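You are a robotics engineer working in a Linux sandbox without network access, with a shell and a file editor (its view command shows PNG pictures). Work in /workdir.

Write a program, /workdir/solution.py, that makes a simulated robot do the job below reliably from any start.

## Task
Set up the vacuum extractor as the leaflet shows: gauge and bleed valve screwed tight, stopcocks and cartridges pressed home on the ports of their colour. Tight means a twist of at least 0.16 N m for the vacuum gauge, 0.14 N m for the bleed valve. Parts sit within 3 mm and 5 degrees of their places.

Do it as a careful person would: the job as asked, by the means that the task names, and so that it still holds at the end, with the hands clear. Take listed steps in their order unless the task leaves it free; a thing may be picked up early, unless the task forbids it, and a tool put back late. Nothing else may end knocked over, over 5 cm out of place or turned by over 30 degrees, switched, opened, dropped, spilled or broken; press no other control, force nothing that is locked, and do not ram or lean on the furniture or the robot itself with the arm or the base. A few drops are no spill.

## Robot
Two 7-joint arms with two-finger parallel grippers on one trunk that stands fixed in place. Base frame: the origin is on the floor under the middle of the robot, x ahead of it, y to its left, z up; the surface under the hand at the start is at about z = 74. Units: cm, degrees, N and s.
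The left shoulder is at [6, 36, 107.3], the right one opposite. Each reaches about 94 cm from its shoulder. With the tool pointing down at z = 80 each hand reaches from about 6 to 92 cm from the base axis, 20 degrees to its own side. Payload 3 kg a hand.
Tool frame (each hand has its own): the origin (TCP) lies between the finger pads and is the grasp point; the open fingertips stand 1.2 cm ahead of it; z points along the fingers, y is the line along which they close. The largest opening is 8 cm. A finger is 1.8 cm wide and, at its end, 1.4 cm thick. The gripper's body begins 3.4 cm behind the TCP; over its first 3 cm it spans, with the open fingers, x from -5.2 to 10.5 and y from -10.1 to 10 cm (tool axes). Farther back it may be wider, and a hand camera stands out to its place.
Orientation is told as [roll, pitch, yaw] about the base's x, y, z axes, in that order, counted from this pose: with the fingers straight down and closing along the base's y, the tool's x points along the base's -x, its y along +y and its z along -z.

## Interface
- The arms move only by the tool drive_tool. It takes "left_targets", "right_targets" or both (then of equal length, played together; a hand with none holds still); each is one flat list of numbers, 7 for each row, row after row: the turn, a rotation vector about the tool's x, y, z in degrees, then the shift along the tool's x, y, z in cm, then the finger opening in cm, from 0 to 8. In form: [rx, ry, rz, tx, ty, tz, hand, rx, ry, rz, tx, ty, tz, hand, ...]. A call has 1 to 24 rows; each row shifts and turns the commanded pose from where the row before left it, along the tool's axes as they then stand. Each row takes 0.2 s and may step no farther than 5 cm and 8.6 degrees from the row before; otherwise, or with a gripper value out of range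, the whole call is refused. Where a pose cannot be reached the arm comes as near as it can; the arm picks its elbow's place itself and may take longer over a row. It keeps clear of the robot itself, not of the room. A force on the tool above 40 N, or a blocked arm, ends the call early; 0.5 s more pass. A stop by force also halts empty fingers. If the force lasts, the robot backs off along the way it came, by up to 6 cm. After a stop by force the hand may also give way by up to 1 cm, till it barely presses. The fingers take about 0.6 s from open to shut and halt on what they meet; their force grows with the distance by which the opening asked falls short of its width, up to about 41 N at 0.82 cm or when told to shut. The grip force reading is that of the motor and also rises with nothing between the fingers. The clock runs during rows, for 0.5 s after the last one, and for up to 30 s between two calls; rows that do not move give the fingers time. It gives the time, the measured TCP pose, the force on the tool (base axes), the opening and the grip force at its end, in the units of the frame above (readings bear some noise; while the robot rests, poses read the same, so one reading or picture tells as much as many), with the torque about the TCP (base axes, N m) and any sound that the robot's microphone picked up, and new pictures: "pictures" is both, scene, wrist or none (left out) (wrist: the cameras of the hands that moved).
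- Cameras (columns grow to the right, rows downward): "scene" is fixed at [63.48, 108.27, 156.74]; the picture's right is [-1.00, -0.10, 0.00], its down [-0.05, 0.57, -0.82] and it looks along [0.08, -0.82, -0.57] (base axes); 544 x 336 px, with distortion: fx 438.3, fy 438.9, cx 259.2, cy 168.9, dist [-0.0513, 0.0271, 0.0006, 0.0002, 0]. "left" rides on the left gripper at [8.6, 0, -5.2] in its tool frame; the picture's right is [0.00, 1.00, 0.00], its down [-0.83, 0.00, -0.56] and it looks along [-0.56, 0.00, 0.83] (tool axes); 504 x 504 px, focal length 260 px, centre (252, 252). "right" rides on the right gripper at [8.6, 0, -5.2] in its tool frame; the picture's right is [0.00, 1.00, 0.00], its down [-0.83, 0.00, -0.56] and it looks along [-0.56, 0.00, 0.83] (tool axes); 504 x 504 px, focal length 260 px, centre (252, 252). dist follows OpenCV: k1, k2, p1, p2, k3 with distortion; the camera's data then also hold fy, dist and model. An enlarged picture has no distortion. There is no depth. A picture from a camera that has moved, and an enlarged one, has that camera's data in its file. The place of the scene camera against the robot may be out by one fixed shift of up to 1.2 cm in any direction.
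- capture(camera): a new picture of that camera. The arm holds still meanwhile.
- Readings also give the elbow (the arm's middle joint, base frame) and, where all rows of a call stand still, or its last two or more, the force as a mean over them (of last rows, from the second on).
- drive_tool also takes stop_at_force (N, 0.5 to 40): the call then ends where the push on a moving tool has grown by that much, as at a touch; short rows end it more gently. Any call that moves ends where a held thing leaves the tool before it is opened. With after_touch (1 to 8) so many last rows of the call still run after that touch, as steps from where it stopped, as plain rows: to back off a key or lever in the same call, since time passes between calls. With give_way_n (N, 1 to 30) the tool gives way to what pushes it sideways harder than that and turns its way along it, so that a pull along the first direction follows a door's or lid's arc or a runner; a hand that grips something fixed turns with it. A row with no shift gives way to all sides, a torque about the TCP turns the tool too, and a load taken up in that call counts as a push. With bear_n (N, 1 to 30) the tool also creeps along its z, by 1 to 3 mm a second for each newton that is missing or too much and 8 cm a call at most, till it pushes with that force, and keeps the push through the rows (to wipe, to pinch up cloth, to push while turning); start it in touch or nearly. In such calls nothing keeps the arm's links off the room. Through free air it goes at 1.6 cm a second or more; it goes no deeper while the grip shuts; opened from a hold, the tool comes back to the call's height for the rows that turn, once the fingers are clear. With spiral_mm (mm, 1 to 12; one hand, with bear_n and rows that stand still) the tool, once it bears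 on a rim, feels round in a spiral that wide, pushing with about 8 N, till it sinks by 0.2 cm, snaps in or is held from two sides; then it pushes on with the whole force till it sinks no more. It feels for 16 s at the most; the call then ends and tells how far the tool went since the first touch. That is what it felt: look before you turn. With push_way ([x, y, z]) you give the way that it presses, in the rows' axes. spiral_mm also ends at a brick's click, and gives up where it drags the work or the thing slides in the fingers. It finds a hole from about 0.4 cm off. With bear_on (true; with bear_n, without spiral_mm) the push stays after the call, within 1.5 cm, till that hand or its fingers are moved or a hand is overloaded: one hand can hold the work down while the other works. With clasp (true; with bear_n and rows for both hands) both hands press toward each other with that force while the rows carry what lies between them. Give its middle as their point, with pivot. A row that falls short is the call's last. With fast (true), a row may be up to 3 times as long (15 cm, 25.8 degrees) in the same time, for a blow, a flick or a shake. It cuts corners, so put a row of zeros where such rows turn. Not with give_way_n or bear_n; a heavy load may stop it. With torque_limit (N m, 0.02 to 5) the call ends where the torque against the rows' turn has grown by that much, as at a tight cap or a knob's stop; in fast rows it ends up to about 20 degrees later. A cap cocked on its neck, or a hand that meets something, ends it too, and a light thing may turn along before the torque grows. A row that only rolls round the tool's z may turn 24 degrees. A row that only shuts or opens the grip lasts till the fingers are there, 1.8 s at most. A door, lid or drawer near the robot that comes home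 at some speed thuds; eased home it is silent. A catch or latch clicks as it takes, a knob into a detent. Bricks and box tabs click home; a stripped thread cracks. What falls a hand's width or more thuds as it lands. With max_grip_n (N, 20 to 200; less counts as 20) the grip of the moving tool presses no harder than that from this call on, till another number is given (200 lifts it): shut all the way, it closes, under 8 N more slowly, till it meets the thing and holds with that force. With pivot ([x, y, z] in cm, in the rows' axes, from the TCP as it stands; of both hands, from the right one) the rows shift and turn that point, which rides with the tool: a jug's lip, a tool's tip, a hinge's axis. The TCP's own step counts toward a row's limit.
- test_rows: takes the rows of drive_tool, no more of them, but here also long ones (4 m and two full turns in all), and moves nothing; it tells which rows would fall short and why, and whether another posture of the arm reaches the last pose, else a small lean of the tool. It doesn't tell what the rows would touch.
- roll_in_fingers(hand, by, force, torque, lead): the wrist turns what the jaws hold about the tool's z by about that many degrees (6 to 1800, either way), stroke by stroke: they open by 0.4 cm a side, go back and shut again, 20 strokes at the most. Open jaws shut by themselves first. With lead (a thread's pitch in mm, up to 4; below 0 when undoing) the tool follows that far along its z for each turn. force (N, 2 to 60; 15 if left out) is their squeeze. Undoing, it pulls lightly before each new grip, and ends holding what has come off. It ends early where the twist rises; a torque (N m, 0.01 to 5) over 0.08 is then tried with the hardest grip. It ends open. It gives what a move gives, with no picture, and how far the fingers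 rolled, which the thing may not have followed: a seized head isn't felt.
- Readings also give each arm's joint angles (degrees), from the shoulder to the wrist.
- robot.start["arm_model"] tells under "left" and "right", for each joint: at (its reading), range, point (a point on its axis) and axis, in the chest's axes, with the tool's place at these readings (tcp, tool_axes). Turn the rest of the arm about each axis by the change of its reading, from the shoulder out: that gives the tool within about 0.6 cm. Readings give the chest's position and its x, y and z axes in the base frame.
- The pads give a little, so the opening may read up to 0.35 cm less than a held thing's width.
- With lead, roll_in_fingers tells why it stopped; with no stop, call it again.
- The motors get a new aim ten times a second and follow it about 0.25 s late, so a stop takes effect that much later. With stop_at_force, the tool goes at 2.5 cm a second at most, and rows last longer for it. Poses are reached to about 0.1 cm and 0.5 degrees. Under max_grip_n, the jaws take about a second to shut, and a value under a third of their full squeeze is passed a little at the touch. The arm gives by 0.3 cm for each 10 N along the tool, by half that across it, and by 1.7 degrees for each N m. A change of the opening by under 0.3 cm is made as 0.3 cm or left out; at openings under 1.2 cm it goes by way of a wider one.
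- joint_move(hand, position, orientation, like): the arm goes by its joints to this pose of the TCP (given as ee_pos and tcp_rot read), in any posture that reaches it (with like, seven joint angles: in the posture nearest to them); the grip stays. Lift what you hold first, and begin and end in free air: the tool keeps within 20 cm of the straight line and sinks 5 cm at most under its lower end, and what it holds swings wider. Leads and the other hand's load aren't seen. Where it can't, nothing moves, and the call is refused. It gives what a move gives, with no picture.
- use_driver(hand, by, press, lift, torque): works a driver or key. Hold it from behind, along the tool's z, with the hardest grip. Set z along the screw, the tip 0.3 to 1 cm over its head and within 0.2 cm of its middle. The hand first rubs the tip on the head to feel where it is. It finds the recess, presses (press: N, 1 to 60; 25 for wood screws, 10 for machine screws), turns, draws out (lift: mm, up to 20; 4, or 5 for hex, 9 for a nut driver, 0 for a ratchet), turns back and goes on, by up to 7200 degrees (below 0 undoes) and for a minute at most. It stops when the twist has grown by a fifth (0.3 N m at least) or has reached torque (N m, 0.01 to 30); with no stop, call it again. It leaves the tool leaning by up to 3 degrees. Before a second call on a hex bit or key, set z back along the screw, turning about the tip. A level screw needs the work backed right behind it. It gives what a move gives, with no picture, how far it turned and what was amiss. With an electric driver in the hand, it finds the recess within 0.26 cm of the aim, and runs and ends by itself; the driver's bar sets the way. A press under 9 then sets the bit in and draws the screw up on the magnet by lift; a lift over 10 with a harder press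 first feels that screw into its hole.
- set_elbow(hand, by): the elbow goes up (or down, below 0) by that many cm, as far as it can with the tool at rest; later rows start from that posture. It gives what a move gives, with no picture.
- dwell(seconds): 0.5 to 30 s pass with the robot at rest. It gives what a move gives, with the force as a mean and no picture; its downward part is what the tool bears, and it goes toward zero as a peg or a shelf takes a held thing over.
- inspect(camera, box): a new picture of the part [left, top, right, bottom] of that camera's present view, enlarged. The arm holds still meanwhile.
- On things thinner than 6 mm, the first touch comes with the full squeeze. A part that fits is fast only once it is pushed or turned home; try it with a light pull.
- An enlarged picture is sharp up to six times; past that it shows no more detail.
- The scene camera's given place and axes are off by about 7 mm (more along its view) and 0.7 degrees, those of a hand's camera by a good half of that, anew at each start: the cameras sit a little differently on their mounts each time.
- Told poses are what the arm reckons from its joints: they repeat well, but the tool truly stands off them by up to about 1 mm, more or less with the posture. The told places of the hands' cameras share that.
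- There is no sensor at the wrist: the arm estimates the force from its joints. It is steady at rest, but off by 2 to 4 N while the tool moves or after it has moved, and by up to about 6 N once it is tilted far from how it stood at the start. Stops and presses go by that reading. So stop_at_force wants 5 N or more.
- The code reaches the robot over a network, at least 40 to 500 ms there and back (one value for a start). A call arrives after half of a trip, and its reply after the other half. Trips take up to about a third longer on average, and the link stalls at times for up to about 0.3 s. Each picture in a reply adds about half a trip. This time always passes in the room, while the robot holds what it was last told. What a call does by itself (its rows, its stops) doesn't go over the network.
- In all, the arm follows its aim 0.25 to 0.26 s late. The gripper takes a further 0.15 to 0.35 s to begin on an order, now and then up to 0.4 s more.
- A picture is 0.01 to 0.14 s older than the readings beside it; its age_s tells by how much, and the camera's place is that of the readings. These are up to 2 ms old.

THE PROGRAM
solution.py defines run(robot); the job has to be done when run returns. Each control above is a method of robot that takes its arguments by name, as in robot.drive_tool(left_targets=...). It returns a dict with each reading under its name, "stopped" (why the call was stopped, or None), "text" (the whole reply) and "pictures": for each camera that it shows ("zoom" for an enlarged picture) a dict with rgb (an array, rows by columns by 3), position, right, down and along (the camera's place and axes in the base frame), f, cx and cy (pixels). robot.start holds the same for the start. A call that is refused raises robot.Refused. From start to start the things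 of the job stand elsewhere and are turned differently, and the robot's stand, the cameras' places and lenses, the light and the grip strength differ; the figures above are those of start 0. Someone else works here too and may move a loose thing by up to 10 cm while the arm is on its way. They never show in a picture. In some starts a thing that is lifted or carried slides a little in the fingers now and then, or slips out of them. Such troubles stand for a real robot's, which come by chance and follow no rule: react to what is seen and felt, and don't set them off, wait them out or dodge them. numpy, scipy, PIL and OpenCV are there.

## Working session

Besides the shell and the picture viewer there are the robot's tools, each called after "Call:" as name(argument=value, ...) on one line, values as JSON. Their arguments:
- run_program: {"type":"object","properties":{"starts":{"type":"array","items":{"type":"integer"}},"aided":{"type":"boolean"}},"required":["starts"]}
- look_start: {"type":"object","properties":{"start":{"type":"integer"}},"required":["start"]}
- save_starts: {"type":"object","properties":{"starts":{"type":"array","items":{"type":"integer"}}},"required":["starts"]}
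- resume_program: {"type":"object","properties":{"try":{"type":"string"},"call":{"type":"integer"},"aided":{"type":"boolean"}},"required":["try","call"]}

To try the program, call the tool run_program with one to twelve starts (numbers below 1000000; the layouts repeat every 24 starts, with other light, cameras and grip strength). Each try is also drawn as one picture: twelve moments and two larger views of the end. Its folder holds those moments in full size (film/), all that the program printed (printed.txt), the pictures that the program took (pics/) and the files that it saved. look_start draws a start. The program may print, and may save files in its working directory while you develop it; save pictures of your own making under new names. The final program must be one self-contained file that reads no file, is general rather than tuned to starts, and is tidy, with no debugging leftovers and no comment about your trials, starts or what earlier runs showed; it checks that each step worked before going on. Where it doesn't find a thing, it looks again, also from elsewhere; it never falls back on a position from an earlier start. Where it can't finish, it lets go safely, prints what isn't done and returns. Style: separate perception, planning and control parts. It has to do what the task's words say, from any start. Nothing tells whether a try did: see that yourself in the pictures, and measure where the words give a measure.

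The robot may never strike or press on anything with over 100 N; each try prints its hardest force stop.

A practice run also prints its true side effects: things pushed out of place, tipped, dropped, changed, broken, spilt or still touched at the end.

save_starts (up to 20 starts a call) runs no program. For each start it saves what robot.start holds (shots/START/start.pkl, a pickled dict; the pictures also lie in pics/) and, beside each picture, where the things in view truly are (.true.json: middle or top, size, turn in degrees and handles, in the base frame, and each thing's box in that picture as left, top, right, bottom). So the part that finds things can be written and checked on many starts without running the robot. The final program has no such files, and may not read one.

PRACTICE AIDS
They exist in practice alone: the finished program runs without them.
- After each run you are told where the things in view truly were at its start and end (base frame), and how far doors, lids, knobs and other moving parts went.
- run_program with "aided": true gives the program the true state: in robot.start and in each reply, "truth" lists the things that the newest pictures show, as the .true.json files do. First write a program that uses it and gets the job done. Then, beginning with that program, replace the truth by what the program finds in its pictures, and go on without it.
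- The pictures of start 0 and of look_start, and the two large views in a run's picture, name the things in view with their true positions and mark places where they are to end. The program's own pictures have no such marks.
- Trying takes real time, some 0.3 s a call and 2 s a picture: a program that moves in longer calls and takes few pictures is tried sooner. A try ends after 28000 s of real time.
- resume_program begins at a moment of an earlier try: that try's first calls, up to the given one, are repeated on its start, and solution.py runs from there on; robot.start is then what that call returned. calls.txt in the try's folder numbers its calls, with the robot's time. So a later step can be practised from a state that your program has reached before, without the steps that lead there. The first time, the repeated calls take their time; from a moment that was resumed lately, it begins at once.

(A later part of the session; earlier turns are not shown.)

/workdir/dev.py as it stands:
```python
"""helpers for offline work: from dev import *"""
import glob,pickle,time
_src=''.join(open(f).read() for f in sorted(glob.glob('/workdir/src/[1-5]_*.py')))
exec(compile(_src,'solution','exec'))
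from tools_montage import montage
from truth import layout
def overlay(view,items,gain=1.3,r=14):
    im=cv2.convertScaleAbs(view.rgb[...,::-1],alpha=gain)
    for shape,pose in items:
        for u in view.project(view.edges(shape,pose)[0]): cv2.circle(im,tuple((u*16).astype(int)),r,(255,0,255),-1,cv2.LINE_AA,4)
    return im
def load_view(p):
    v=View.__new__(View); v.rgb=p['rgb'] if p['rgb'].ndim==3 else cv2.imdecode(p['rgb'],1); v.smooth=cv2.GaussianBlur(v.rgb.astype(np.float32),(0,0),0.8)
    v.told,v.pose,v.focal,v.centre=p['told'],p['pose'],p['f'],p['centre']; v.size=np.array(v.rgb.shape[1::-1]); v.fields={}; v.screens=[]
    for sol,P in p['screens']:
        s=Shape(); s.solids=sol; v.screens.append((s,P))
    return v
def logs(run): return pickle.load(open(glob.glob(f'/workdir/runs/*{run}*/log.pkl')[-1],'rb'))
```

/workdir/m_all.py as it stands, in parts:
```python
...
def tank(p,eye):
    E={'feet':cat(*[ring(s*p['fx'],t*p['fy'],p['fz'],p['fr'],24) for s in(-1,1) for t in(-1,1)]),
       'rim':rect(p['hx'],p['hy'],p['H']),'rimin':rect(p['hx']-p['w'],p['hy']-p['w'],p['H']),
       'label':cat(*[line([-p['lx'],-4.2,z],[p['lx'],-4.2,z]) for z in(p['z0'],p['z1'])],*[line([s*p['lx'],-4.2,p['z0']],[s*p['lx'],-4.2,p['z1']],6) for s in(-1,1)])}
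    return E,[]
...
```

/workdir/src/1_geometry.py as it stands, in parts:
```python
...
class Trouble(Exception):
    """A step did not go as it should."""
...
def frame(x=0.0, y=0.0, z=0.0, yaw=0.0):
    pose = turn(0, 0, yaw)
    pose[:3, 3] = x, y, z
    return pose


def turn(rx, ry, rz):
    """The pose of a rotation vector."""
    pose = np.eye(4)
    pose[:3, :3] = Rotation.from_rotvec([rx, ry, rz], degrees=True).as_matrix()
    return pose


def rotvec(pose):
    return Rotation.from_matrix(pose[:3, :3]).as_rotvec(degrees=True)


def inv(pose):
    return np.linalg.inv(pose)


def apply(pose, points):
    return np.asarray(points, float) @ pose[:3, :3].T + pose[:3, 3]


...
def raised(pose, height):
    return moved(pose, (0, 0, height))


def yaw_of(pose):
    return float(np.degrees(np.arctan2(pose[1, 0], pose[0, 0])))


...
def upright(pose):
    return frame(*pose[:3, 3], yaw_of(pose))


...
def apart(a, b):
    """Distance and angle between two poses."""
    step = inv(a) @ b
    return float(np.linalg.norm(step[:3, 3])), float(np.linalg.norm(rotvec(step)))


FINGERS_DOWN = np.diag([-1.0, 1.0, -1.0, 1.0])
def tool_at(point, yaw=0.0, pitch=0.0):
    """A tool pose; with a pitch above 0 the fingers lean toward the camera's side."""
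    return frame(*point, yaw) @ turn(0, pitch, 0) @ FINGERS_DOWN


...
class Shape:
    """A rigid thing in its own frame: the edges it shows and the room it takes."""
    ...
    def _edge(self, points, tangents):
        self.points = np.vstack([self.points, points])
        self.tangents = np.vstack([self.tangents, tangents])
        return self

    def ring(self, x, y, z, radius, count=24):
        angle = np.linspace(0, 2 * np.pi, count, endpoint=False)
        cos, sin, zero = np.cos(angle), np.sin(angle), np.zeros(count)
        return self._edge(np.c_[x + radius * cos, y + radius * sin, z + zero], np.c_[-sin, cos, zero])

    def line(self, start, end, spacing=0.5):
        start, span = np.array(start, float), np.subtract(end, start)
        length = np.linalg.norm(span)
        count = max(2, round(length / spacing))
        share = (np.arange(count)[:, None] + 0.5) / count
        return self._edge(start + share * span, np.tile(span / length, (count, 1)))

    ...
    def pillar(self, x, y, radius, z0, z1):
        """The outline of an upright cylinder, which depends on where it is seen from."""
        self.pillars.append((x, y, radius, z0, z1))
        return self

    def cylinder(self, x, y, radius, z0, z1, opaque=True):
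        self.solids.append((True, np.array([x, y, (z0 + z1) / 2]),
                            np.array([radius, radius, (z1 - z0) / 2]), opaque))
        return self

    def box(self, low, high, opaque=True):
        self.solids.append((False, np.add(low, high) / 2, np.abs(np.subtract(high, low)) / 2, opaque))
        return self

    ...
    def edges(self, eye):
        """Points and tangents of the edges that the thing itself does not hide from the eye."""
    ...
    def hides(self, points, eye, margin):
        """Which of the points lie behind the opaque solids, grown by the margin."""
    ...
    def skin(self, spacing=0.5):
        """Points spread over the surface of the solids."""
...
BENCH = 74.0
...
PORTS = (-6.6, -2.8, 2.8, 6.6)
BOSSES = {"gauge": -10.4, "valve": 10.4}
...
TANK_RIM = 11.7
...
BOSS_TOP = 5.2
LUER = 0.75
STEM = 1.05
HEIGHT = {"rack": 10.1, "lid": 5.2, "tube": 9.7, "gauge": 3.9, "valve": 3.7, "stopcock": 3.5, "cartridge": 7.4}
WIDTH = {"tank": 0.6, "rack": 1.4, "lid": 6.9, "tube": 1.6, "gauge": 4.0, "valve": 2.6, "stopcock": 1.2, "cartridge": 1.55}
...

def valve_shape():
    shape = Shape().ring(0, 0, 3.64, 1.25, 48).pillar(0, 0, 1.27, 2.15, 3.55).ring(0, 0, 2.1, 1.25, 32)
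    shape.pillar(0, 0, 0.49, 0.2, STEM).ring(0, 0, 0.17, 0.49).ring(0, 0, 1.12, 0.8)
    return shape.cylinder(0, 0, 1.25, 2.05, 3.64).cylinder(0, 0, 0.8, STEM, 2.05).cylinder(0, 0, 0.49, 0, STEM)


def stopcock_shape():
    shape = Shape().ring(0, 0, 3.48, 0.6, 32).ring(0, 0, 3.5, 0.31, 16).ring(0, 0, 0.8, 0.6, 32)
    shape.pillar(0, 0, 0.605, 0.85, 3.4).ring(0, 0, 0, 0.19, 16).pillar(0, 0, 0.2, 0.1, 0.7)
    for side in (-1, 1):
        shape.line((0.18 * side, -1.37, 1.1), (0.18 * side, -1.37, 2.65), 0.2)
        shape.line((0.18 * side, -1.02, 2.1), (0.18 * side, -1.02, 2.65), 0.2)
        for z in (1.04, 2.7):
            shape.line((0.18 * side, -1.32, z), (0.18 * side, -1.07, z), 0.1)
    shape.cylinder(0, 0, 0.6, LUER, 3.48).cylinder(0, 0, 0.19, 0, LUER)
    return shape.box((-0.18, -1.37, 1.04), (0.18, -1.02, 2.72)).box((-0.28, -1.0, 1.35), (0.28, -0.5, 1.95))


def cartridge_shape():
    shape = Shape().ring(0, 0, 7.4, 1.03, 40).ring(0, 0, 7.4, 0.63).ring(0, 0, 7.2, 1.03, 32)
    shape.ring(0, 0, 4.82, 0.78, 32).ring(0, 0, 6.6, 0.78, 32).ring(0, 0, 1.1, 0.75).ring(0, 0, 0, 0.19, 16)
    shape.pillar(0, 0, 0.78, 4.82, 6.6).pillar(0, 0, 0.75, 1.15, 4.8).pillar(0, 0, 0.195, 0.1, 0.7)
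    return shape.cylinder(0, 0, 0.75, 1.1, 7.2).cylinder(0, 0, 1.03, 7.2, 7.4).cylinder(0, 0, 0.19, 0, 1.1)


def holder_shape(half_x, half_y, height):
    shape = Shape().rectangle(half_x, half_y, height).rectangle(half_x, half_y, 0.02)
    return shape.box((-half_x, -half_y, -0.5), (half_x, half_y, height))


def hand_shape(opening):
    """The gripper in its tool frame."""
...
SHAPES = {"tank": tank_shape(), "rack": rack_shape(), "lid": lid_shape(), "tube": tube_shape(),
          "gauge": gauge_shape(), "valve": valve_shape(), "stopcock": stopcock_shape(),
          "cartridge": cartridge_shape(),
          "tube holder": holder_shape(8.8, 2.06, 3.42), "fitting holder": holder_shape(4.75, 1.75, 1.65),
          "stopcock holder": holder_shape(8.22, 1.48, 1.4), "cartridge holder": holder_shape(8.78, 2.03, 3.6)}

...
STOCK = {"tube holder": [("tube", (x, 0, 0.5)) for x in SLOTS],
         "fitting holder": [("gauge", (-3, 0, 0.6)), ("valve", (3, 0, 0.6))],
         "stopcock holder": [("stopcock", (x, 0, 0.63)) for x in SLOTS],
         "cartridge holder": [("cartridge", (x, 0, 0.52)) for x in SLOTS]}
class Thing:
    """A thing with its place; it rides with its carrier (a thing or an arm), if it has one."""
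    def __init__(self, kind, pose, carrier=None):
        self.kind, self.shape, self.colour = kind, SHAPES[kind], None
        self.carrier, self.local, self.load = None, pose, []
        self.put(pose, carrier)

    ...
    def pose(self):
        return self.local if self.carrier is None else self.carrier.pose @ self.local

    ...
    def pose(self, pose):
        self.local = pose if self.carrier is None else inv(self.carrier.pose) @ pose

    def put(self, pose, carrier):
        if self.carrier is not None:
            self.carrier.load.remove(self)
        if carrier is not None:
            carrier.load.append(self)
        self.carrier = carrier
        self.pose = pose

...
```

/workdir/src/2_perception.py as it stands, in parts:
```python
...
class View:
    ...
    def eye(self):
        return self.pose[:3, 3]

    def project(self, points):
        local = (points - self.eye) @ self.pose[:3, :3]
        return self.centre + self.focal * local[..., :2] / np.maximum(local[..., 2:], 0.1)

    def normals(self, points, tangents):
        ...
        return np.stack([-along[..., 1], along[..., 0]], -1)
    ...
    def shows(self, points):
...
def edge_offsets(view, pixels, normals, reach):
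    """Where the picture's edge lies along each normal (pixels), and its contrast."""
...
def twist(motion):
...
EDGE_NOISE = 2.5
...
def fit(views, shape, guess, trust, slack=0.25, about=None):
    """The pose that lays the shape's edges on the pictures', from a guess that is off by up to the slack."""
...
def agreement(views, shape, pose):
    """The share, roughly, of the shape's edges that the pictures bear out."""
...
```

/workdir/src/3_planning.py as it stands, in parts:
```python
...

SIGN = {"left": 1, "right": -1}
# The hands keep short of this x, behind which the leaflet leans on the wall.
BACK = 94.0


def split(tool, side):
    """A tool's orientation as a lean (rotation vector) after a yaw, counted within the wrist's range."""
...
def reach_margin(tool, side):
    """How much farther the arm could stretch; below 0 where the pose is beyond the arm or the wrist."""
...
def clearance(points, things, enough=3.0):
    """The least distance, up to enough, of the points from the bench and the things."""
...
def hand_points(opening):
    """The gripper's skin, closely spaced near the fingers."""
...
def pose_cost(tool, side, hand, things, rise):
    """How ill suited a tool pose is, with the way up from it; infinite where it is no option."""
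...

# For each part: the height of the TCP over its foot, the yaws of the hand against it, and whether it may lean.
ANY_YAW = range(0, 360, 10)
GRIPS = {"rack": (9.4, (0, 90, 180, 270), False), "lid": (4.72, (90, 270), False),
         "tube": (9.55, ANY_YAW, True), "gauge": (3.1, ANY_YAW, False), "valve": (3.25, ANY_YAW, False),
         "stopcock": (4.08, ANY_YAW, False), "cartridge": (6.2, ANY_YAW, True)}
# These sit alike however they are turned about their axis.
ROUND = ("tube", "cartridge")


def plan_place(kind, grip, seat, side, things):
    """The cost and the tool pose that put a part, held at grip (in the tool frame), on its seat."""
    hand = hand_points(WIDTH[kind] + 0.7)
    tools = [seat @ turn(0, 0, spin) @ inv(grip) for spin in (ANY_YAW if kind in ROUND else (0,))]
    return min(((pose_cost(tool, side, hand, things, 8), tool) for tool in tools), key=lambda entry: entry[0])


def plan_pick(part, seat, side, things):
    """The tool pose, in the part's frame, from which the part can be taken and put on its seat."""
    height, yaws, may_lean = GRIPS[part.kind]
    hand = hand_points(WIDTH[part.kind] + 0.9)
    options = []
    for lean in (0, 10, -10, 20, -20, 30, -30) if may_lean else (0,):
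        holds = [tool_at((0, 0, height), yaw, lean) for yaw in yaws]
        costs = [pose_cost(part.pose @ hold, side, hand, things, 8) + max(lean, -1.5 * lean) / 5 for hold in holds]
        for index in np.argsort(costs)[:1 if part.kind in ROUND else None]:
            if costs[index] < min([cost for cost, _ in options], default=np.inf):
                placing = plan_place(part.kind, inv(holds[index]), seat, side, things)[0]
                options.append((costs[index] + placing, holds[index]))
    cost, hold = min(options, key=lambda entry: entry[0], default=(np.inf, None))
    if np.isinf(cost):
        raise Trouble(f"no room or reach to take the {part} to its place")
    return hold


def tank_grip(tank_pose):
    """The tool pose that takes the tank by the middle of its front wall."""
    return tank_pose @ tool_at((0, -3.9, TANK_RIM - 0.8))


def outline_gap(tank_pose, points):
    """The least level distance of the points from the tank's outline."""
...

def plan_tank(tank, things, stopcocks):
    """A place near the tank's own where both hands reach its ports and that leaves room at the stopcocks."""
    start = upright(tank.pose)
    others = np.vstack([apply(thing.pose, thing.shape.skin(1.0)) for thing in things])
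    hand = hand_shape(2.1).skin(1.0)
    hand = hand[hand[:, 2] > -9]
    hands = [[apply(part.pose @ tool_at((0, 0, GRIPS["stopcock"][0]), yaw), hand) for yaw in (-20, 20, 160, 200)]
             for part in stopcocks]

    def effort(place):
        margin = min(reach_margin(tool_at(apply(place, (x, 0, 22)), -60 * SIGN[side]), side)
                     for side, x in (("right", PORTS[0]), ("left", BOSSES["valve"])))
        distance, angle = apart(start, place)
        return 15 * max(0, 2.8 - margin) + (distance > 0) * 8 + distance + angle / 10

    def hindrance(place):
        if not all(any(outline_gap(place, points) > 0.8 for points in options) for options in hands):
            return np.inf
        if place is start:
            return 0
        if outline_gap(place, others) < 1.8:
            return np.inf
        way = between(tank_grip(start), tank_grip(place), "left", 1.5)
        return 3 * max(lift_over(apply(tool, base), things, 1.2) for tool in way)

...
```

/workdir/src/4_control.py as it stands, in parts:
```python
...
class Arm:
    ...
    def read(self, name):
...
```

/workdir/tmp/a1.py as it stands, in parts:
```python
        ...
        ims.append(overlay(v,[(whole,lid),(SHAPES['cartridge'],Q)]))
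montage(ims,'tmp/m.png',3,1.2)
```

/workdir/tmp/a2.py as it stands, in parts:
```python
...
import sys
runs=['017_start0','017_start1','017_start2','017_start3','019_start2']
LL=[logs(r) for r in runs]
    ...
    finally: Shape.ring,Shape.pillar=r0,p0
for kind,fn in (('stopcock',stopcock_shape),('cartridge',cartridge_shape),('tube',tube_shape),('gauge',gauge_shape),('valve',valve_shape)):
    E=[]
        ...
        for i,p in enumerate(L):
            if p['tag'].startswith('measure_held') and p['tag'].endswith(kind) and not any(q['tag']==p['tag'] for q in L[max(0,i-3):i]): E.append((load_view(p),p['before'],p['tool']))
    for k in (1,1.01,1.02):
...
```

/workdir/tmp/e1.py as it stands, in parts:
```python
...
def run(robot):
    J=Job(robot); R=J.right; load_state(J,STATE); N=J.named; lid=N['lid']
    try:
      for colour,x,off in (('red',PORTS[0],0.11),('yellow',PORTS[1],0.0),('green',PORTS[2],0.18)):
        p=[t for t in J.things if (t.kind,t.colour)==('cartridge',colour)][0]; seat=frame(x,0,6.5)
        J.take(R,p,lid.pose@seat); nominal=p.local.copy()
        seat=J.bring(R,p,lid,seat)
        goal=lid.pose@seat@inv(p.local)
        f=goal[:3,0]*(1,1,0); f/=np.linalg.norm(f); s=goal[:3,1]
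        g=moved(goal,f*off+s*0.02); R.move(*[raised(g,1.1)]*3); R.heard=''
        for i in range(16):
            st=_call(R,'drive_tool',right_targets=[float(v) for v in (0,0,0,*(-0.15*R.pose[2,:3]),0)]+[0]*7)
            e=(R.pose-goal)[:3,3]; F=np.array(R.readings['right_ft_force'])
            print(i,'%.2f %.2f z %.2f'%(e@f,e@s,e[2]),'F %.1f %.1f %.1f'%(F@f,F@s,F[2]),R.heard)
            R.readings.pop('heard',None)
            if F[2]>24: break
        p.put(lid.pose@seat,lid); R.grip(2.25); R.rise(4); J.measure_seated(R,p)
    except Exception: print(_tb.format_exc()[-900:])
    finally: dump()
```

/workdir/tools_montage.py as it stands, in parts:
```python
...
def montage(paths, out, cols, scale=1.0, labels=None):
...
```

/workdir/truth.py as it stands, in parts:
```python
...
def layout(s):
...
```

```bash
cd /workdir && cat > tmp/a3.py <<'EOF'
from dev import *
runs=['017_start2','017_start3']
ims=[]
for r in runs:
  L=logs(r)
  for kind in ('stopcock','cartridge','valve'):
    p=[p for p in L if p['tag'].startswith('measure_held') and p['tag'].endswith(kind)][0]
    v=load_view(p); P=fit([v],SHAPES[kind],p['before'],(0.001,0.1,0.001,0.5,0.01,1.5),0.1,p['tool'])
    im=cv2.resize(cv2.convertScaleAbs(v.rgb[...,::-1],alpha=1.3),None,fx=2,fy=2,interpolation=cv2.INTER_CUBIC)
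    pts=v.project(v.edges(SHAPES[kind],P)[0])*2+0.5
    for u in pts: cv2.circle(im,tuple((u*16).astype(int)),20,(255,0,255),-1,cv2.LINE_AA,4)
    c=((pts.min(0)+pts.max(0))/2).astype(int); h=int(np.ptp(pts,axis=0).max()/2+30)
    im=cv2.getRectSubPix(im,(2*h,2*h),tuple(map(float,c)))
    ims.append(cv2.resize(im,(620,620),interpolation=cv2.INTER_AREA))
montage(ims,'tmp/m.png',3,1)
EOF
python tmp/a3.py
```

```text
(no output)
```

View /workdir/tmp/m.png

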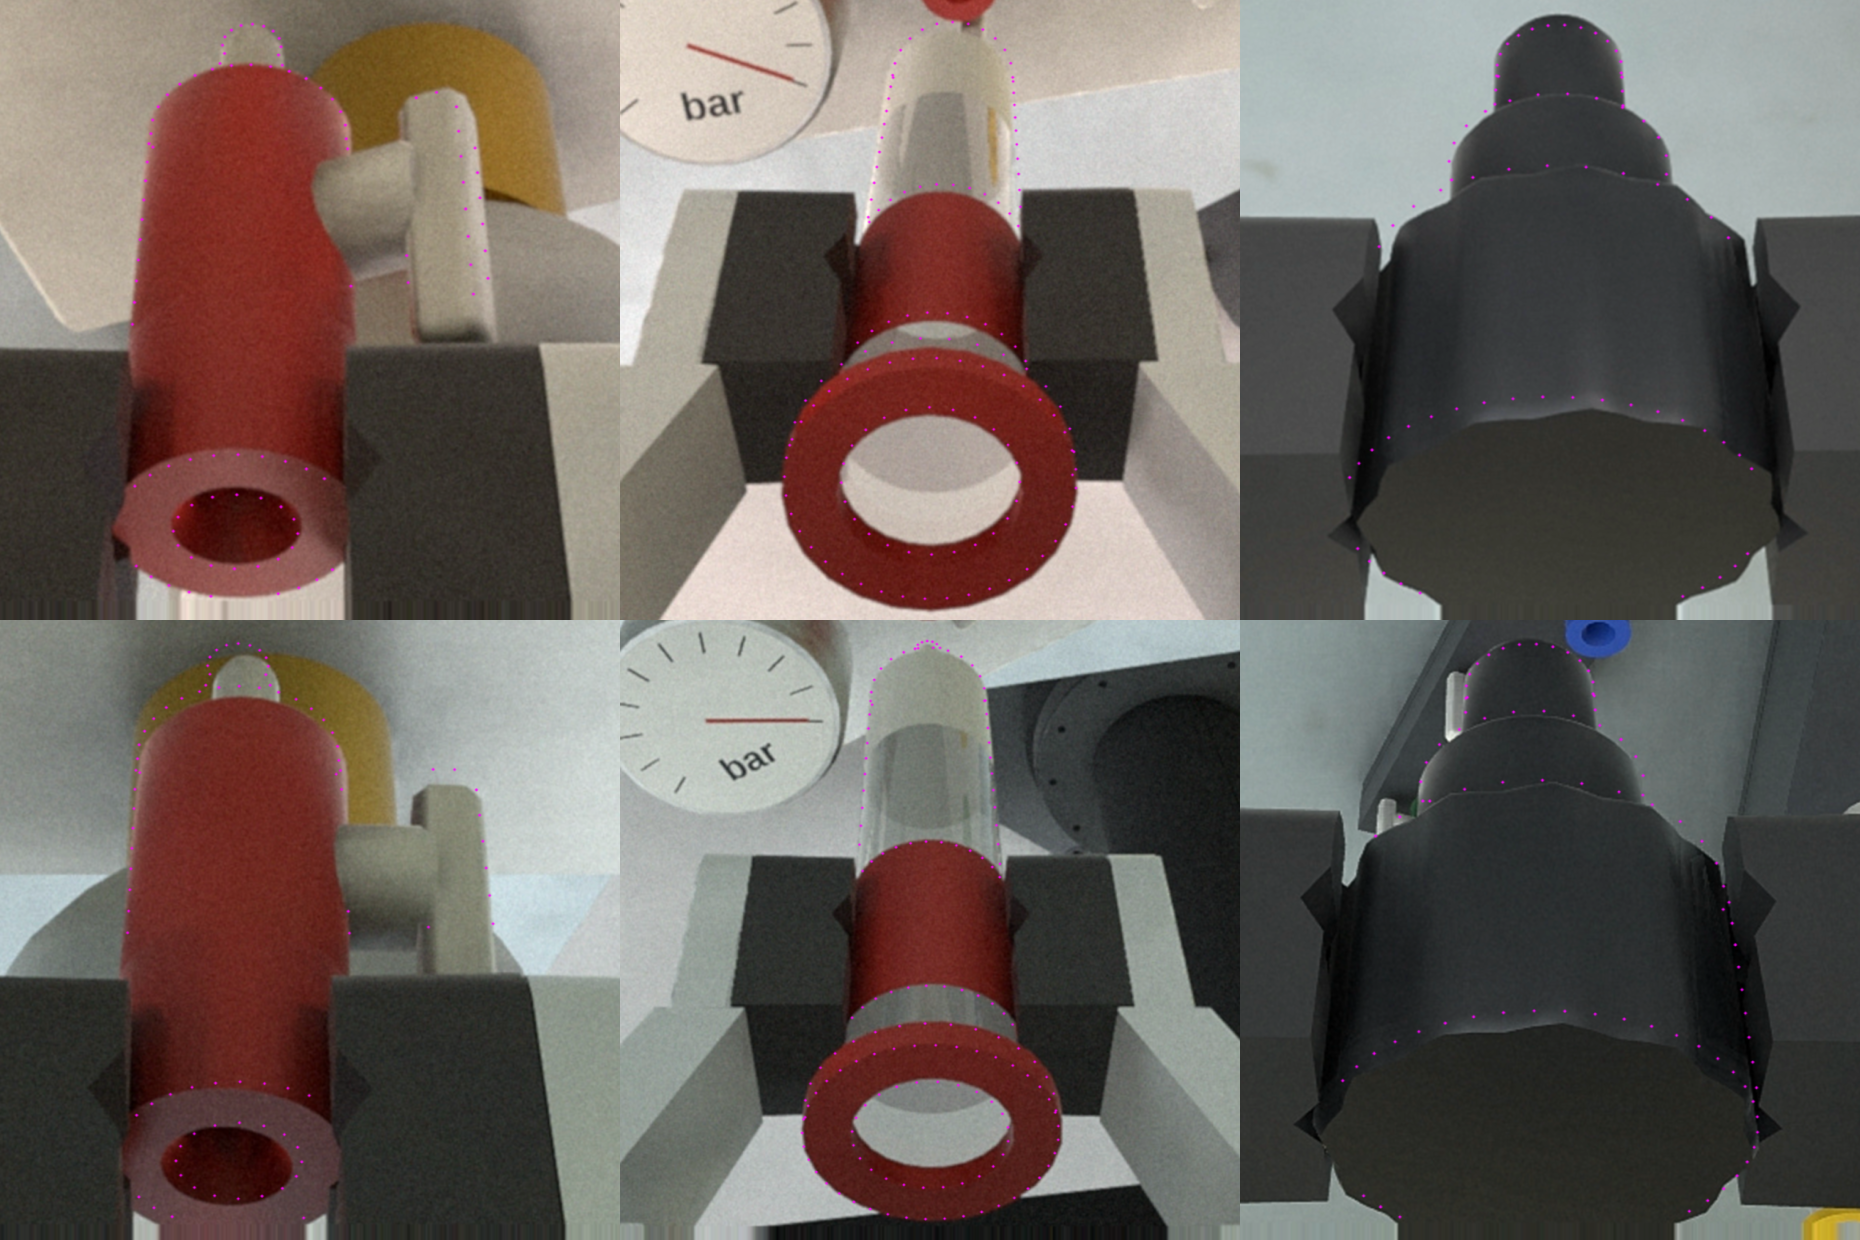

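```bash
cd /workdir && cat > refine.py <<'EOF'
from dev import *
import sys
runs=['017_start0','017_start1','017_start2','017_start3','019_start2']
LL=[logs(r) for r in runs]
def stopcock(q):
    s=Shape().ring(0,0,q['zt'],q['rt'],32).ring(0,0,q['zm'],q['rm'],16).ring(0,0,q['zb'],q['rb'],32)
    s.pillar(0,0,q['rp'],0.85,2.2).pillar(0,0,q['rq'],2.6,3.4).ring(0,0,q['z0'],q['r0'],16).pillar(0,0,q['rs'],0.1,0.7)
    for side in (-1,1):
        s.line((q['lx']*side,q['ly'],1.1),(q['lx']*side,q['ly'],2.65),0.2)
        s.line((q['lx']*side,q['li'],2.1),(q['lx']*side,q['li'],2.65),0.2)
        for z in (q['l0'],q['l1']): s.line((q['lx']*side,-1.32,z),(q['lx']*side,-1.07,z),0.1)
    s.cylinder(0,0,0.6,LUER,3.48).cylinder(0,0,0.19,0,LUER)
    return s.box((-0.18,-1.37,1.04),(0.18,-1.02,2.72)).box((-0.28,-1.0,1.35),(0.28,-0.5,1.95))
def cartridge(q):
    s=Shape().ring(0,0,q['zt'],q['rt'],40).ring(0,0,q['zm'],q['rm']).ring(0,0,q['zf'],q['rf'],32)
    s.ring(0,0,q['za'],q['ra'],32).ring(0,0,q['zb'],q['rb'],32).ring(0,0,q['zc'],q['rc']).ring(0,0,q['z0'],0.19,16)
    s.pillar(0,0,q['rp'],4.82,6.6).pillar(0,0,q['rq'],1.15,4.8).pillar(0,0,0.195,0.1,0.7)
    return s.cylinder(0,0,0.75,1.1,7.2).cylinder(0,0,1.03,7.2,7.4).cylinder(0,0,0.19,0,1.1)
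def valve(q):
    s=Shape().ring(0,0,q['zt'],q['rt'],48).pillar(0,0,q['rp'],2.15,3.55).ring(0,0,q['zk'],q['rk'],32)
    s.pillar(0,0,q['rs'],0.2,STEM).ring(0,0,q['z0'],q['r0']).ring(0,0,q['zn'],q['rn'])
    return s.cylinder(0,0,1.25,2.05,3.64).cylinder(0,0,0.8,STEM,2.05).cylinder(0,0,0.49,0,STEM)
Q=dict(stopcock=dict(zt=3.48,rt=.6,zm=3.5,rm=.31,zb=.8,rb=.6,rp=.605,rq=.605,z0=0,r0=.19,rs=.2,lx=.18,ly=-1.37,li=-1.02,l0=1.04,l1=2.7),
 cartridge=dict(zt=7.4,rt=1.03,zm=7.4,rm=.63,zf=7.2,rf=1.03,za=4.82,ra=.78,zb=6.6,rb=.78,zc=1.1,rc=.75,z0=0,rp=.78,rq=.75),
 valve=dict(zt=3.64,rt=1.25,rp=1.27,zk=2.1,rk=1.25,rs=.49,z0=.17,r0=.49,zn=1.12,rn=.8))
def raw(shape,eye):
    seen=Shape()._edge(shape.points,shape.tangents)
    for x,y,radius,z0,z1 in shape.pillars:
        d=np.hypot(eye[0]-x,eye[1]-y); b=np.arctan2(eye[1]-y,eye[0]-x)
        for a in b+np.arccos(min(1,radius/d))*np.array([-1,1]):
            px,py=x+radius*np.cos(a),y+radius*np.sin(a); seen.line((px,py,z0),(px,py,z1),0.15 if z1-z0<3 else 0.3)
    return seen.points,seen.tangents
for kind,fn in (('stopcock',stopcock),('cartridge',cartridge),('valve',valve)):
    q=dict(Q[kind]); keys=list(q); E=[]
    for L in LL:
        for i,p in enumerate(L):
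            t=p['tag'].split()
            if t[-1]!=kind or t[0] not in('measure','measure_held','measure_seated') or any(o['tag']==p['tag'] for o in L[max(0,i-3):i]): continue
            v=load_view(p)
            if agreement([v],SHAPES[kind],p['poses'][0])<0.42: continue
            if t[0]=='measure_held': about=p['tool']; tr=(.05,.1,.04,.4,.3,3)
            elif t[0]=='measure': about=upright(p['before']); tr=(.06,.06,.04,.3,.3,3)
            else: about=upright(p['before']); tr=(.06,.06,.02,.4,.4,8)
            d=inv(about)@p['poses'][0]@inv(p['before'])@about
            E.append([t[0],v,p['before'],about,np.array(tr),np.r_[d[:3,3],rotvec(d)]])
    dz=0
    for it in range(8):
        n=len(keys)+1+6*len(E); A=[];B=[]; sh=fn(q); shs=[fn({**q,k:q[k]+1e-3}) for k in keys]
        for j,(tag,v,b,about,tr,mo) in enumerate(E):
            P=about@twist(mo)@inv(about)@b; eye=apply(inv(P),v.eye)
            pts,tan=raw(sh,eye); ok=~SHAPES[kind].hides(raw(fn(Q[kind]),eye)[0],eye,-0.03)&v.shows(apply(P,pts))
            W=apply(P,pts[ok]); nr=v.normals(W,tan[ok]@P[:3,:3].T); px=v.project(W)
            off,con=edge_offsets(v,px,nr,6 if it<3 else 3.5)
            w=np.sqrt(np.clip((con-1.5)/8,0,1)/(1+(off/(2 if it<3 else 1))**2))/EDGE_NOISE
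            R=np.zeros((ok.sum(),n))
            for c,s2 in enumerate(shs): R[:,c]=((v.project(apply(P,raw(s2,eye)[0][ok]))-px)*nr).sum(1)/1e-3
            c0=len(keys)+1+6*j
            for c in range(6):
                e=np.zeros(6); e[c]=1e-3
                R[:,c0+c]=((v.project(apply(about@twist(mo+e)@inv(about)@b,pts[ok]))-px)*nr).sum(1)/1e-3
            A.append(R*w[:,None]); B.append(off*w)
            Pm=np.zeros((6,n)); Pm[:,c0:c0+6]=np.diag(1/tr); want=-mo/tr
            if tag=='measure_seated': Pm[2,len(keys)]=-1/tr[2]; want[2]+=dz/tr[2]
            A.append(Pm); B.append(want)
        Pm=np.zeros((len(keys)+1,n)); Pm[:,:len(keys)+1]=np.diag([1/0.06]*len(keys)+[1/.2]); A.append(Pm); B.append(np.r_[[(Q[kind][k]-q[k])/0.06 for k in keys],-dz/.2])
        x=np.linalg.lstsq(np.vstack(A),np.concatenate(B),rcond=None)[0]
        for c,k in enumerate(keys): q[k]+=x[c]
        dz+=x[len(keys)]
        for j,e in enumerate(E): e[5]=e[5]+x[len(keys)+1+6*j:][:6]
    print(kind,len(E),{k:round(float(v),3) for k,v in q.items()},'seat dz %.3f'%dz)
    for tag in('measure','measure_held','measure_seated'):
        M=np.array([e[5] for e in E if e[0]==tag])
        if len(M): print('  ',tag,len(M),M.mean(0).round(2),M.std(0).round(2), np.mean([agreement([e[1]],fn(q),e[3]@twist(e[5])@inv(e[3])@e[2]) for e in E if e[0]==tag]).round(2))
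EOF
python refine.py
```

```text
stopcock 31 {'zt': 3.486, 'rt': 0.622, 'zm': 3.49, 'rm': 0.323, 'zb': 0.864, 'rb': 0.623, 'rp': 0.62, 'rq': 0.619, 'z0': 0.05, 'r0': 0.177, 'rs': 0.184, 'lx': 0.163, 'ly': -1.379, 'li': -1.027, 'l0': 1.009, 'l1': 2.724} seat dz -0.058
   measure 11 [ 0.02 -0.    0.   -0.02  0.02 -0.59] [0.02 0.02 0.02 0.04 0.07 0.66] 0.78
   measure_held 10 [-0.02 -0.01 -0.   -0.09 -0.04  0.51] [0.02 0.04 0.02 0.35 0.09 0.94] 0.67
   measure_seated 10 [-0.01 -0.   -0.06 -0.04 -0.04  1.42] [0.02 0.03 0.   0.05 0.08 2.84] 0.73
cartridge 21 {'zt': 7.399, 'rt': 1.046, 'zm': 7.396, 'rm': 0.655, 'zf': 7.212, 'rf': 1.054, 'za': 4.821, 'ra': 0.794, 'zb': 6.608, 'rb': 0.804, 'zc': 1.169, 'rc': 0.769, 'z0': 0.066, 'rp': 0.794, 'rq': 0.771} seat dz -0.243
   measure 8 [ 0.    0.    0.01 -0.06  0.04 -0.  ] [0.01 0.01 0.01 0.04 0.05 0.  ] 0.74
   measure_held 8 [-0.02  0.02 -0.01 -0.01 -0.1  -0.01] [0.03 0.03 0.02 0.08 0.07 0.92] 0.68
   measure_seated 5 [-0.01 -0.02 -0.24 -0.01 -0.24 -0.01] [0.07 0.03 0.   0.39 0.49 0.11] 0.73
valve 8 {'zt': 3.673, 'rt': 1.22, 'rp': 1.283, 'zk': 2.134, 'rk': 1.274, 'rs': 0.496, 'z0': 0.103, 'r0': 0.499, 'zn': 1.138, 'rn': 0.798} seat dz -0.080
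   measure 3 [ 0.02 -0.01 -0.    0.02  0.05  0.  ] [0.01 0.02 0.01 0.01 0.02 0.  ] 0.52
   measure_held 3 [-0.    0.03 -0.01  0.1   0.06  0.02] [0.01 0.08 0.01 0.1  0.02 0.03] 0.58
   measure_seated 2 [-0.06 -0.03 -0.08  0.12 -0.16  0.01] [0.   0.07 0.   0.14 0.03 0.02] 0.54
```

```bash
cd /workdir && python - <<'EOF'
import re
p='src/1_geometry.py'; s=open(p).read()
a=s.index('def valve_shape'); b=s.index('def holder_shape')
s=s[:a]+'''def valve_shape():
    shape = Shape().ring(0, 0, 3.67, 1.22, 48).pillar(0, 0, 1.283, 2.15, 3.55).ring(0, 0, 2.13, 1.274, 32)
    shape.pillar(0, 0, 0.496, 0.2, STEM).ring(0, 0, 0.1, 0.5).ring(0, 0, 1.14, 0.8)
    return shape.cylinder(0, 0, 1.25, 2.05, 3.66).cylinder(0, 0, 0.8, STEM, 2.05).cylinder(0, 0, 0.49, 0, STEM)


def stopcock_shape():
    shape = Shape().ring(0, 0, 3.49, 0.622, 32).ring(0, 0, 3.49, 0.323, 16).ring(0, 0, 0.864, 0.622, 32)
    shape.pillar(0, 0, 0.62, 0.9, 3.4).ring(0, 0, 0.05, 0.177, 16).pillar(0, 0, 0.184, 0.1, 0.7)
    for side in (-1, 1):
        shape.line((0.163 * side, -1.38, 1.1), (0.163 * side, -1.38, 2.65), 0.2)
        shape.line((0.163 * side, -1.03, 2.1), (0.163 * side, -1.03, 2.65), 0.2)
        for z in (1.01, 2.72):
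            shape.line((0.163 * side, -1.32, z), (0.163 * side, -1.07, z), 0.1)
    shape.cylinder(0, 0, 0.615, 0.8, 3.49).cylinder(0, 0, 0.18, 0, 0.8)
    return shape.box((-0.17, -1.38, 1.01), (0.17, -1.03, 2.72)).box((-0.28, -1.0, 1.35), (0.28, -0.5, 1.95))


def cartridge_shape():
    shape = Shape().ring(0, 0, 7.4, 1.046, 40).ring(0, 0, 7.4, 0.655).ring(0, 0, 7.21, 1.054, 32)
    shape.ring(0, 0, 4.82, 0.794, 32).ring(0, 0, 6.61, 0.804, 32).ring(0, 0, 1.17, 0.77).ring(0, 0, 0.06, 0.18, 16)
    shape.pillar(0, 0, 0.794, 4.82, 6.6).pillar(0, 0, 0.77, 1.2, 4.8).pillar(0, 0, 0.185, 0.1, 0.7)
    return shape.cylinder(0, 0, 0.77, 1.1, 7.2).cylinder(0, 0, 1.045, 7.2, 7.4).cylinder(0, 0, 0.18, 0, 1.1)


'''+s[b:]
s=s.replace("LUER = 0.75\nSTEM = 1.05\n","STOPCOCK_FOOT = 3.65\nCARTRIDGE_FOOT = 6.25\nSTEM = 1.05\n")
s=s.replace('''        self.kind, self.shape, self.colour = kind, SHAPES[kind], None
''','''        self.kind, self.shape, self.colour, self.fitted = kind, SHAPES[kind], None, False
''')
open(p,'w').write(s)

p='src/3_planning.py'; s=open(p).read()
a=s.index('# For each part: the height'); b=s.index('def tank_grip')
s=s[:a]+'''# For each part: the height of the TCP over its foot, the yaws of the hand against it, and whether it may lean.
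# A stopcock turns between the pads unless they meet a pair of its six flats.
ANY_YAW = range(0, 360, 10)
GRIPS = {"rack": (9.4, (0, 90, 180, 270), False), "lid": (4.72, (90, 270), False),
         "tube": (9.55, ANY_YAW, True), "gauge": (3.1, ANY_YAW, False), "valve": (3.25, ANY_YAW, False),
         "stopcock": (4.08, range(0, 360, 60), False), "cartridge": (6.2, ANY_YAW, True)}
# These sit alike however they are turned about their axis.
ROUND = ("tube", "valve", "cartridge")


def plan_place(kind, grip, seat, side, things):
    """The cost and the tool pose that put a part, held at grip (in the tool frame), on its seat."""
    hand = hand_points(WIDTH[kind] + 0.7)
    tools = [seat @ turn(0, 0, spin) @ inv(grip) for spin in (ANY_YAW if kind in ROUND else (0,))]
    return min(((pose_cost(tool, side, hand, things, 8), tool) for tool in tools), key=lambda entry: entry[0])


def pick_options(part, side, things):
    """The cost and the tool pose, in the part's frame, of each way to take the part; the best first."""
    height, yaws, may_lean = GRIPS[part.kind]
    hand = hand_points(WIDTH[part.kind] + 0.9)
    options = []
    for lean, yaw in itertools.product((0, 10, -10, 20, -20, 30, -30) if may_lean else (0,), yaws):
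        hold = tool_at((0, 0, height), yaw, lean)
        options.append((pose_cost(part.pose @ hold, side, hand, things, 8) + max(lean, -1.5 * lean) / 5, hold))
    return sorted((entry for entry in options if entry[0] < np.inf), key=lambda entry: entry[0])


def plan_pick(part, seat, side, things):
    """The tool pose, in the part's frame, from which the part can be taken and put on its seat."""
    least, best, placing = np.inf, None, {}
    for cost, hold in pick_options(part, side, things):
        if cost > least:
            break
        key = (hold[2] if part.kind in ROUND else hold).round(3).tobytes()
        if key not in placing:
            placing[key] = plan_place(part.kind, inv(hold), seat, side, things)[0]
        if cost + placing[key] < least:
            least, best = cost + placing[key], hold
    if best is None:
        raise Trouble(f"no room or reach to take the {part} to its place")
    return best


'''+s[b:]
a=s.index('def plan_tank')
b=s.index('    def effort(place)')
s=s[:a]+'''def room_needed(part, side, things):
    """For each way to take a part, the points of the hand that lie low enough to meet the closed tank."""
    hand = hand_shape(WIDTH[part.kind] + 0.9).skin(1.0)
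    clouds = [apply(part.pose @ hold, hand) for _, hold in pick_options(part, side, things)
              if part.kind != "stopcock" or abs(hold[1, 1]) > 0.99]
    return [points[points[:, 2] < BENCH + TANK_RIM + 1.5] for points in clouds]


def plan_tank(tank, things):
    """A place near the tank's own where both hands reach its ports and that leaves room at the small parts."""
    start = upright(tank.pose)
    others = np.vstack([apply(thing.pose, thing.shape.skin(1.0)) for thing in things])
    needs = [room_needed(part, SIDE[part.kind], [thing for thing in things if thing is not part])
             for part in things if part.kind in ("gauge", "valve", "stopcock")]

'''+s[b:]
s=s.replace('''        if not all(any(outline_gap(place, points) > 0.8 for points in options) for options in hands):
            return np.inf
''','''        for options in needs:
            free = sum(outline_gap(place, points) > 0.8 for points in options)
            if free < len(options) / 5:
                return np.inf
''')
s=s.replace('''SIGN = {"left": 1, "right": -1}
''','''SIGN = {"left": 1, "right": -1}
# The hand that handles each part.
SIDE = {"tank": "left", "rack": "left", "tube": "left", "gauge": "left", "valve": "left",
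        "lid": "right", "stopcock": "right", "cartridge": "right"}
''')
open(p,'w').write(s)
EOF
cat > t_plan.py <<'EOF'
from dev import *
import sys
from multiprocessing import Pool
names=dict(rack='rack',lid='lid',tubes='tube holder',fittings='fitting holder',stopcocks='stopcock holder',cartridges='cartridge holder',tank='tank')
def one(s):
    B={names[k]:Thing(names[k],frame(v[0],v[1],74,v[2])) for k,v in layout(s).items()}
    for n,st in STOCK.items():
        for k,a in st: Thing(k,B[n].pose@frame(*a),B[n])
    roots=list(B.values()); tank=B['tank']; rack,lid=B['rack'],B['lid']
    allt=lambda p:[t for r in roots if r.carrier is None for t in r.family if t not in p.family]
    out=[]; t0=time.time()
    def draw():
        P=plan_tank(tank,allt(tank)); m=min(reach_margin(tool_at(apply(P,(x,0,22)),-60*SIGN[side]),side) for side,x in(("right",PORTS[0]),("left",BOSSES["valve"])))
        out.append('T(%.0f %.0f %.0f d%.0f m%.1f)'%(P[0,3],P[1,3],yaw_of(P),apart(P,tank.pose)[0],m)); tank.pose=P
    def do(p,seat,car):
        side=SIDE[p.kind]; seat=car.pose@seat
        try:
            h=plan_pick(p,seat,side,allt(p)); c,tl=plan_place(p.kind,inv(h),seat,side,allt(p))
            cl=min(clearance(apply(p.pose@h,hand_shape(WIDTH[p.kind]+.9).skin()),allt(p)),clearance(apply(tl,hand_shape(WIDTH[p.kind]+.7).skin()),allt(p)))
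            l=np.linalg.norm(split(p.pose@h,side)[:3]); m=min(reach_margin(p.pose@h,side),reach_margin(raised(tl,8),side))
            out.append(p.kind[0]+('%d'%(yaw_of(h@FINGERS_DOWN).__round__()) if p.kind=='stopcock' else '')+('/%.0f'%l if l>1 else '')+('(m%.1f)'%m if m<2 else '')+('(c%.2f)'%cl if cl<.3 else ''))
        except Trouble: out.append(p.kind+' FAIL')
        p.put(seat,car)
    draw(); do(rack,frame(0,0,1),tank)
    for p,x in zip(sorted(B['tube holder'].load,key=lambda t:-reach_margin(tool_at(t.pose[:3,3]),'left')),sorted(PORTS,key=abs)): do(p,frame(x,0,.4),rack)
    draw(); do(lid,frame(0,0,9.3),tank)
    for p in list(B['fitting holder'].load): do(p,frame(BOSSES[p.kind],0,4.15),lid)
    L=list(B['stopcock holder'].load)
    for i,x in zip((1,3,0,2),PORTS): do(L[i],frame(x,0,3.65),lid)
    L=list(B['cartridge holder'].load)
    for i,x in zip((2,0,3,1),PORTS): do(L[i],frame(x,0,6.25),lid)
    return '%d %s %.0fs'%(s,' '.join(out),time.time()-t0)
with Pool(4) as P: print('\n'.join(P.map(one,range(24))))
EOF
nproc; grep -n LUER src/*.py; OMP_NUM_THREADS=1 python t_plan.py
```

```text
2
0 T(69 2 -90 d2 m2.9) r t t t t/10 T(69 2 -90 d0 m2.9) l g v s180(c0.24) s180 s60 s180(c0.24) c/10 c/10 c/10 c/10 21s
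1 T(79 7 -98 d0 m-9.0) r t t/10 t/10 t/20 T(60 8 -80 d19 m6.9) l g v s180 s60 s180 s180(c0.24) c/10 c/10 c/10 c/10 41s
2 T(64 4 -110 d12 m4.1) r t t t t T(64 4 -110 d0 m4.1) l g v s180(c0.24) s180 s120 s180(c0.24) c/20 c/10 c/20 c/10 18s
3 T(65 10 -70 d10 m3.0) r t t t/10 t/10 T(65 10 -70 d0 m3.0) l g v s180(c0.24) s120 s180 s180(c0.24) c/10 c/10 c c 21s
4 T(68 3 -80 d10 m3.0) r t t t t T(68 3 -80 d0 m3.0) l g v s180(c0.24) s180 s60 s180 c/10 c c/10 c 21s
5 T(66 4 -110 d10 m2.5) r t t t t T(65 4 -110 d1 m3.3) l g v s180(c0.24) s120 s120 s180(c0.24) c/10 c/20 c/10 c/20 18s
6 T(68 5 -80 d8 m2.9) r t/10 t/10 t/10 t/10 T(68 5 -80 d0 m2.9) l g v s180(c0.24) s180 s120 s180(c0.24) c/10 c/30 c/10 c/20 16s
7 T(68 6 -70 d2 m3.3) r t/10 t/10 t/10 t/10 T(68 6 -70 d0 m3.3) l g v s180(c0.24) s60 s120 s180(c0.24) c/10 c/10 c c 20s
8 T(69 2 -90 d8 m2.9) r t t t/10 t/10 T(69 2 -90 d0 m2.9) l g v s180(c0.24) s120 s60 s180(c0.24) c/10 c c/10 c 22s
9 T(68 5 -80 d5 m2.9) r t t t t T(68 5 -80 d0 m2.9) l g v s180(c0.24) s180 s180(c0.24) s180 c/10 c c c 22s
10 T(67 8 -70 d11 m2.8) r t t t t/10 T(67 8 -70 d0 m2.8) l g v s180 s120 s120 s180(c0.24) c/10 c/10 c/20 c/10 18s
11 T(68 5 -70 d12 m2.9) r t t t t T(68 5 -70 d0 m2.9) l g v s180 s180 s180 s180 c/10 c/20 c c/10 19s
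12 T(67 2 -110 d13 m2.9) r t/10 t/10 t/10 t/20 T(67 2 -110 d0 m2.9) l g v s180 s180 s180(c0.24) s180 c/10 c c/10 c 17s
13 T(75 2 -90 d2 m-2.1) r t t t/10 t/10 T(58 13 -90 d20 m3.9) l g v s180 s120 s120 s180(c0.24) c c/20 c c/10 31s
14 T(63 5 -110 d15 m4.3) r t/10 t/10 t/10 t/10 T(63 5 -110 d0 m4.3) l g v s180 s180 s180 s180 c c c c 20s
15 T(68 2 -100 d4 m2.8) r t t t/10 t/10 T(68 2 -100 d0 m2.8) l g v s180(c0.24) s120 s180 s180(c0.24) c/10 c/30(m1.1) c/10 c/30 14s
16 T(66 9 -70 d7 m2.9) r t t t/10 t/10 T(66 9 -70 d0 m2.9) l g v s180(c0.24) s180 s180 s180 c/30 c/10 c/30 c/20 14s
17 T(67 5 -70 d8 m3.7) r t t t t T(67 5 -70 d0 m3.7) l g v s180(c0.24) s120 s180 s180(c0.24) c c c c 19s
18 T(68 3 -80 d9 m3.0) r t t t/10 t/10 T(68 3 -80 d0 m3.0) l g v s180 s120 s120 s180 c/10 c/20(m1.6) c/10 c/20 15s
19 T(68 5 -80 d4 m2.9) r t t t t T(68 5 -80 d0 m2.9) l g v s180(c0.24) s180 s60 s180(c0.24) c/10 c/10 c/10 c/10 17s
20 T(68 5 -80 d10 m2.9) r t/10 t/10 t/10 t/20 T(68 5 -80 d0 m2.9) l g v s180(c0.24) s120 s60 s180(c0.24) c/10 c c c 19s
21 T(64 6 -110 d8 m2.9) r t t t/10 t/20 T(64 6 -110 d0 m2.9) l g v s180 s180 s180 s180 c/10 c/30(m1.9) c c/20 12s
22 T(68 5 -70 d8 m2.9) r t t t/10 t/10 T(68 5 -70 d0 m2.9) l g v s180 s120 s120 s180(c0.24) c/20 c/20(m1.5) c/10 c/20 16s
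23 T(68 5 -70 d11 m2.9) r t t t t/10 T(68 5 -70 d0 m2.9) l g v s180 s120 s180 s180(c0.24) c/10 c/30 c/10 c/20 10s
```

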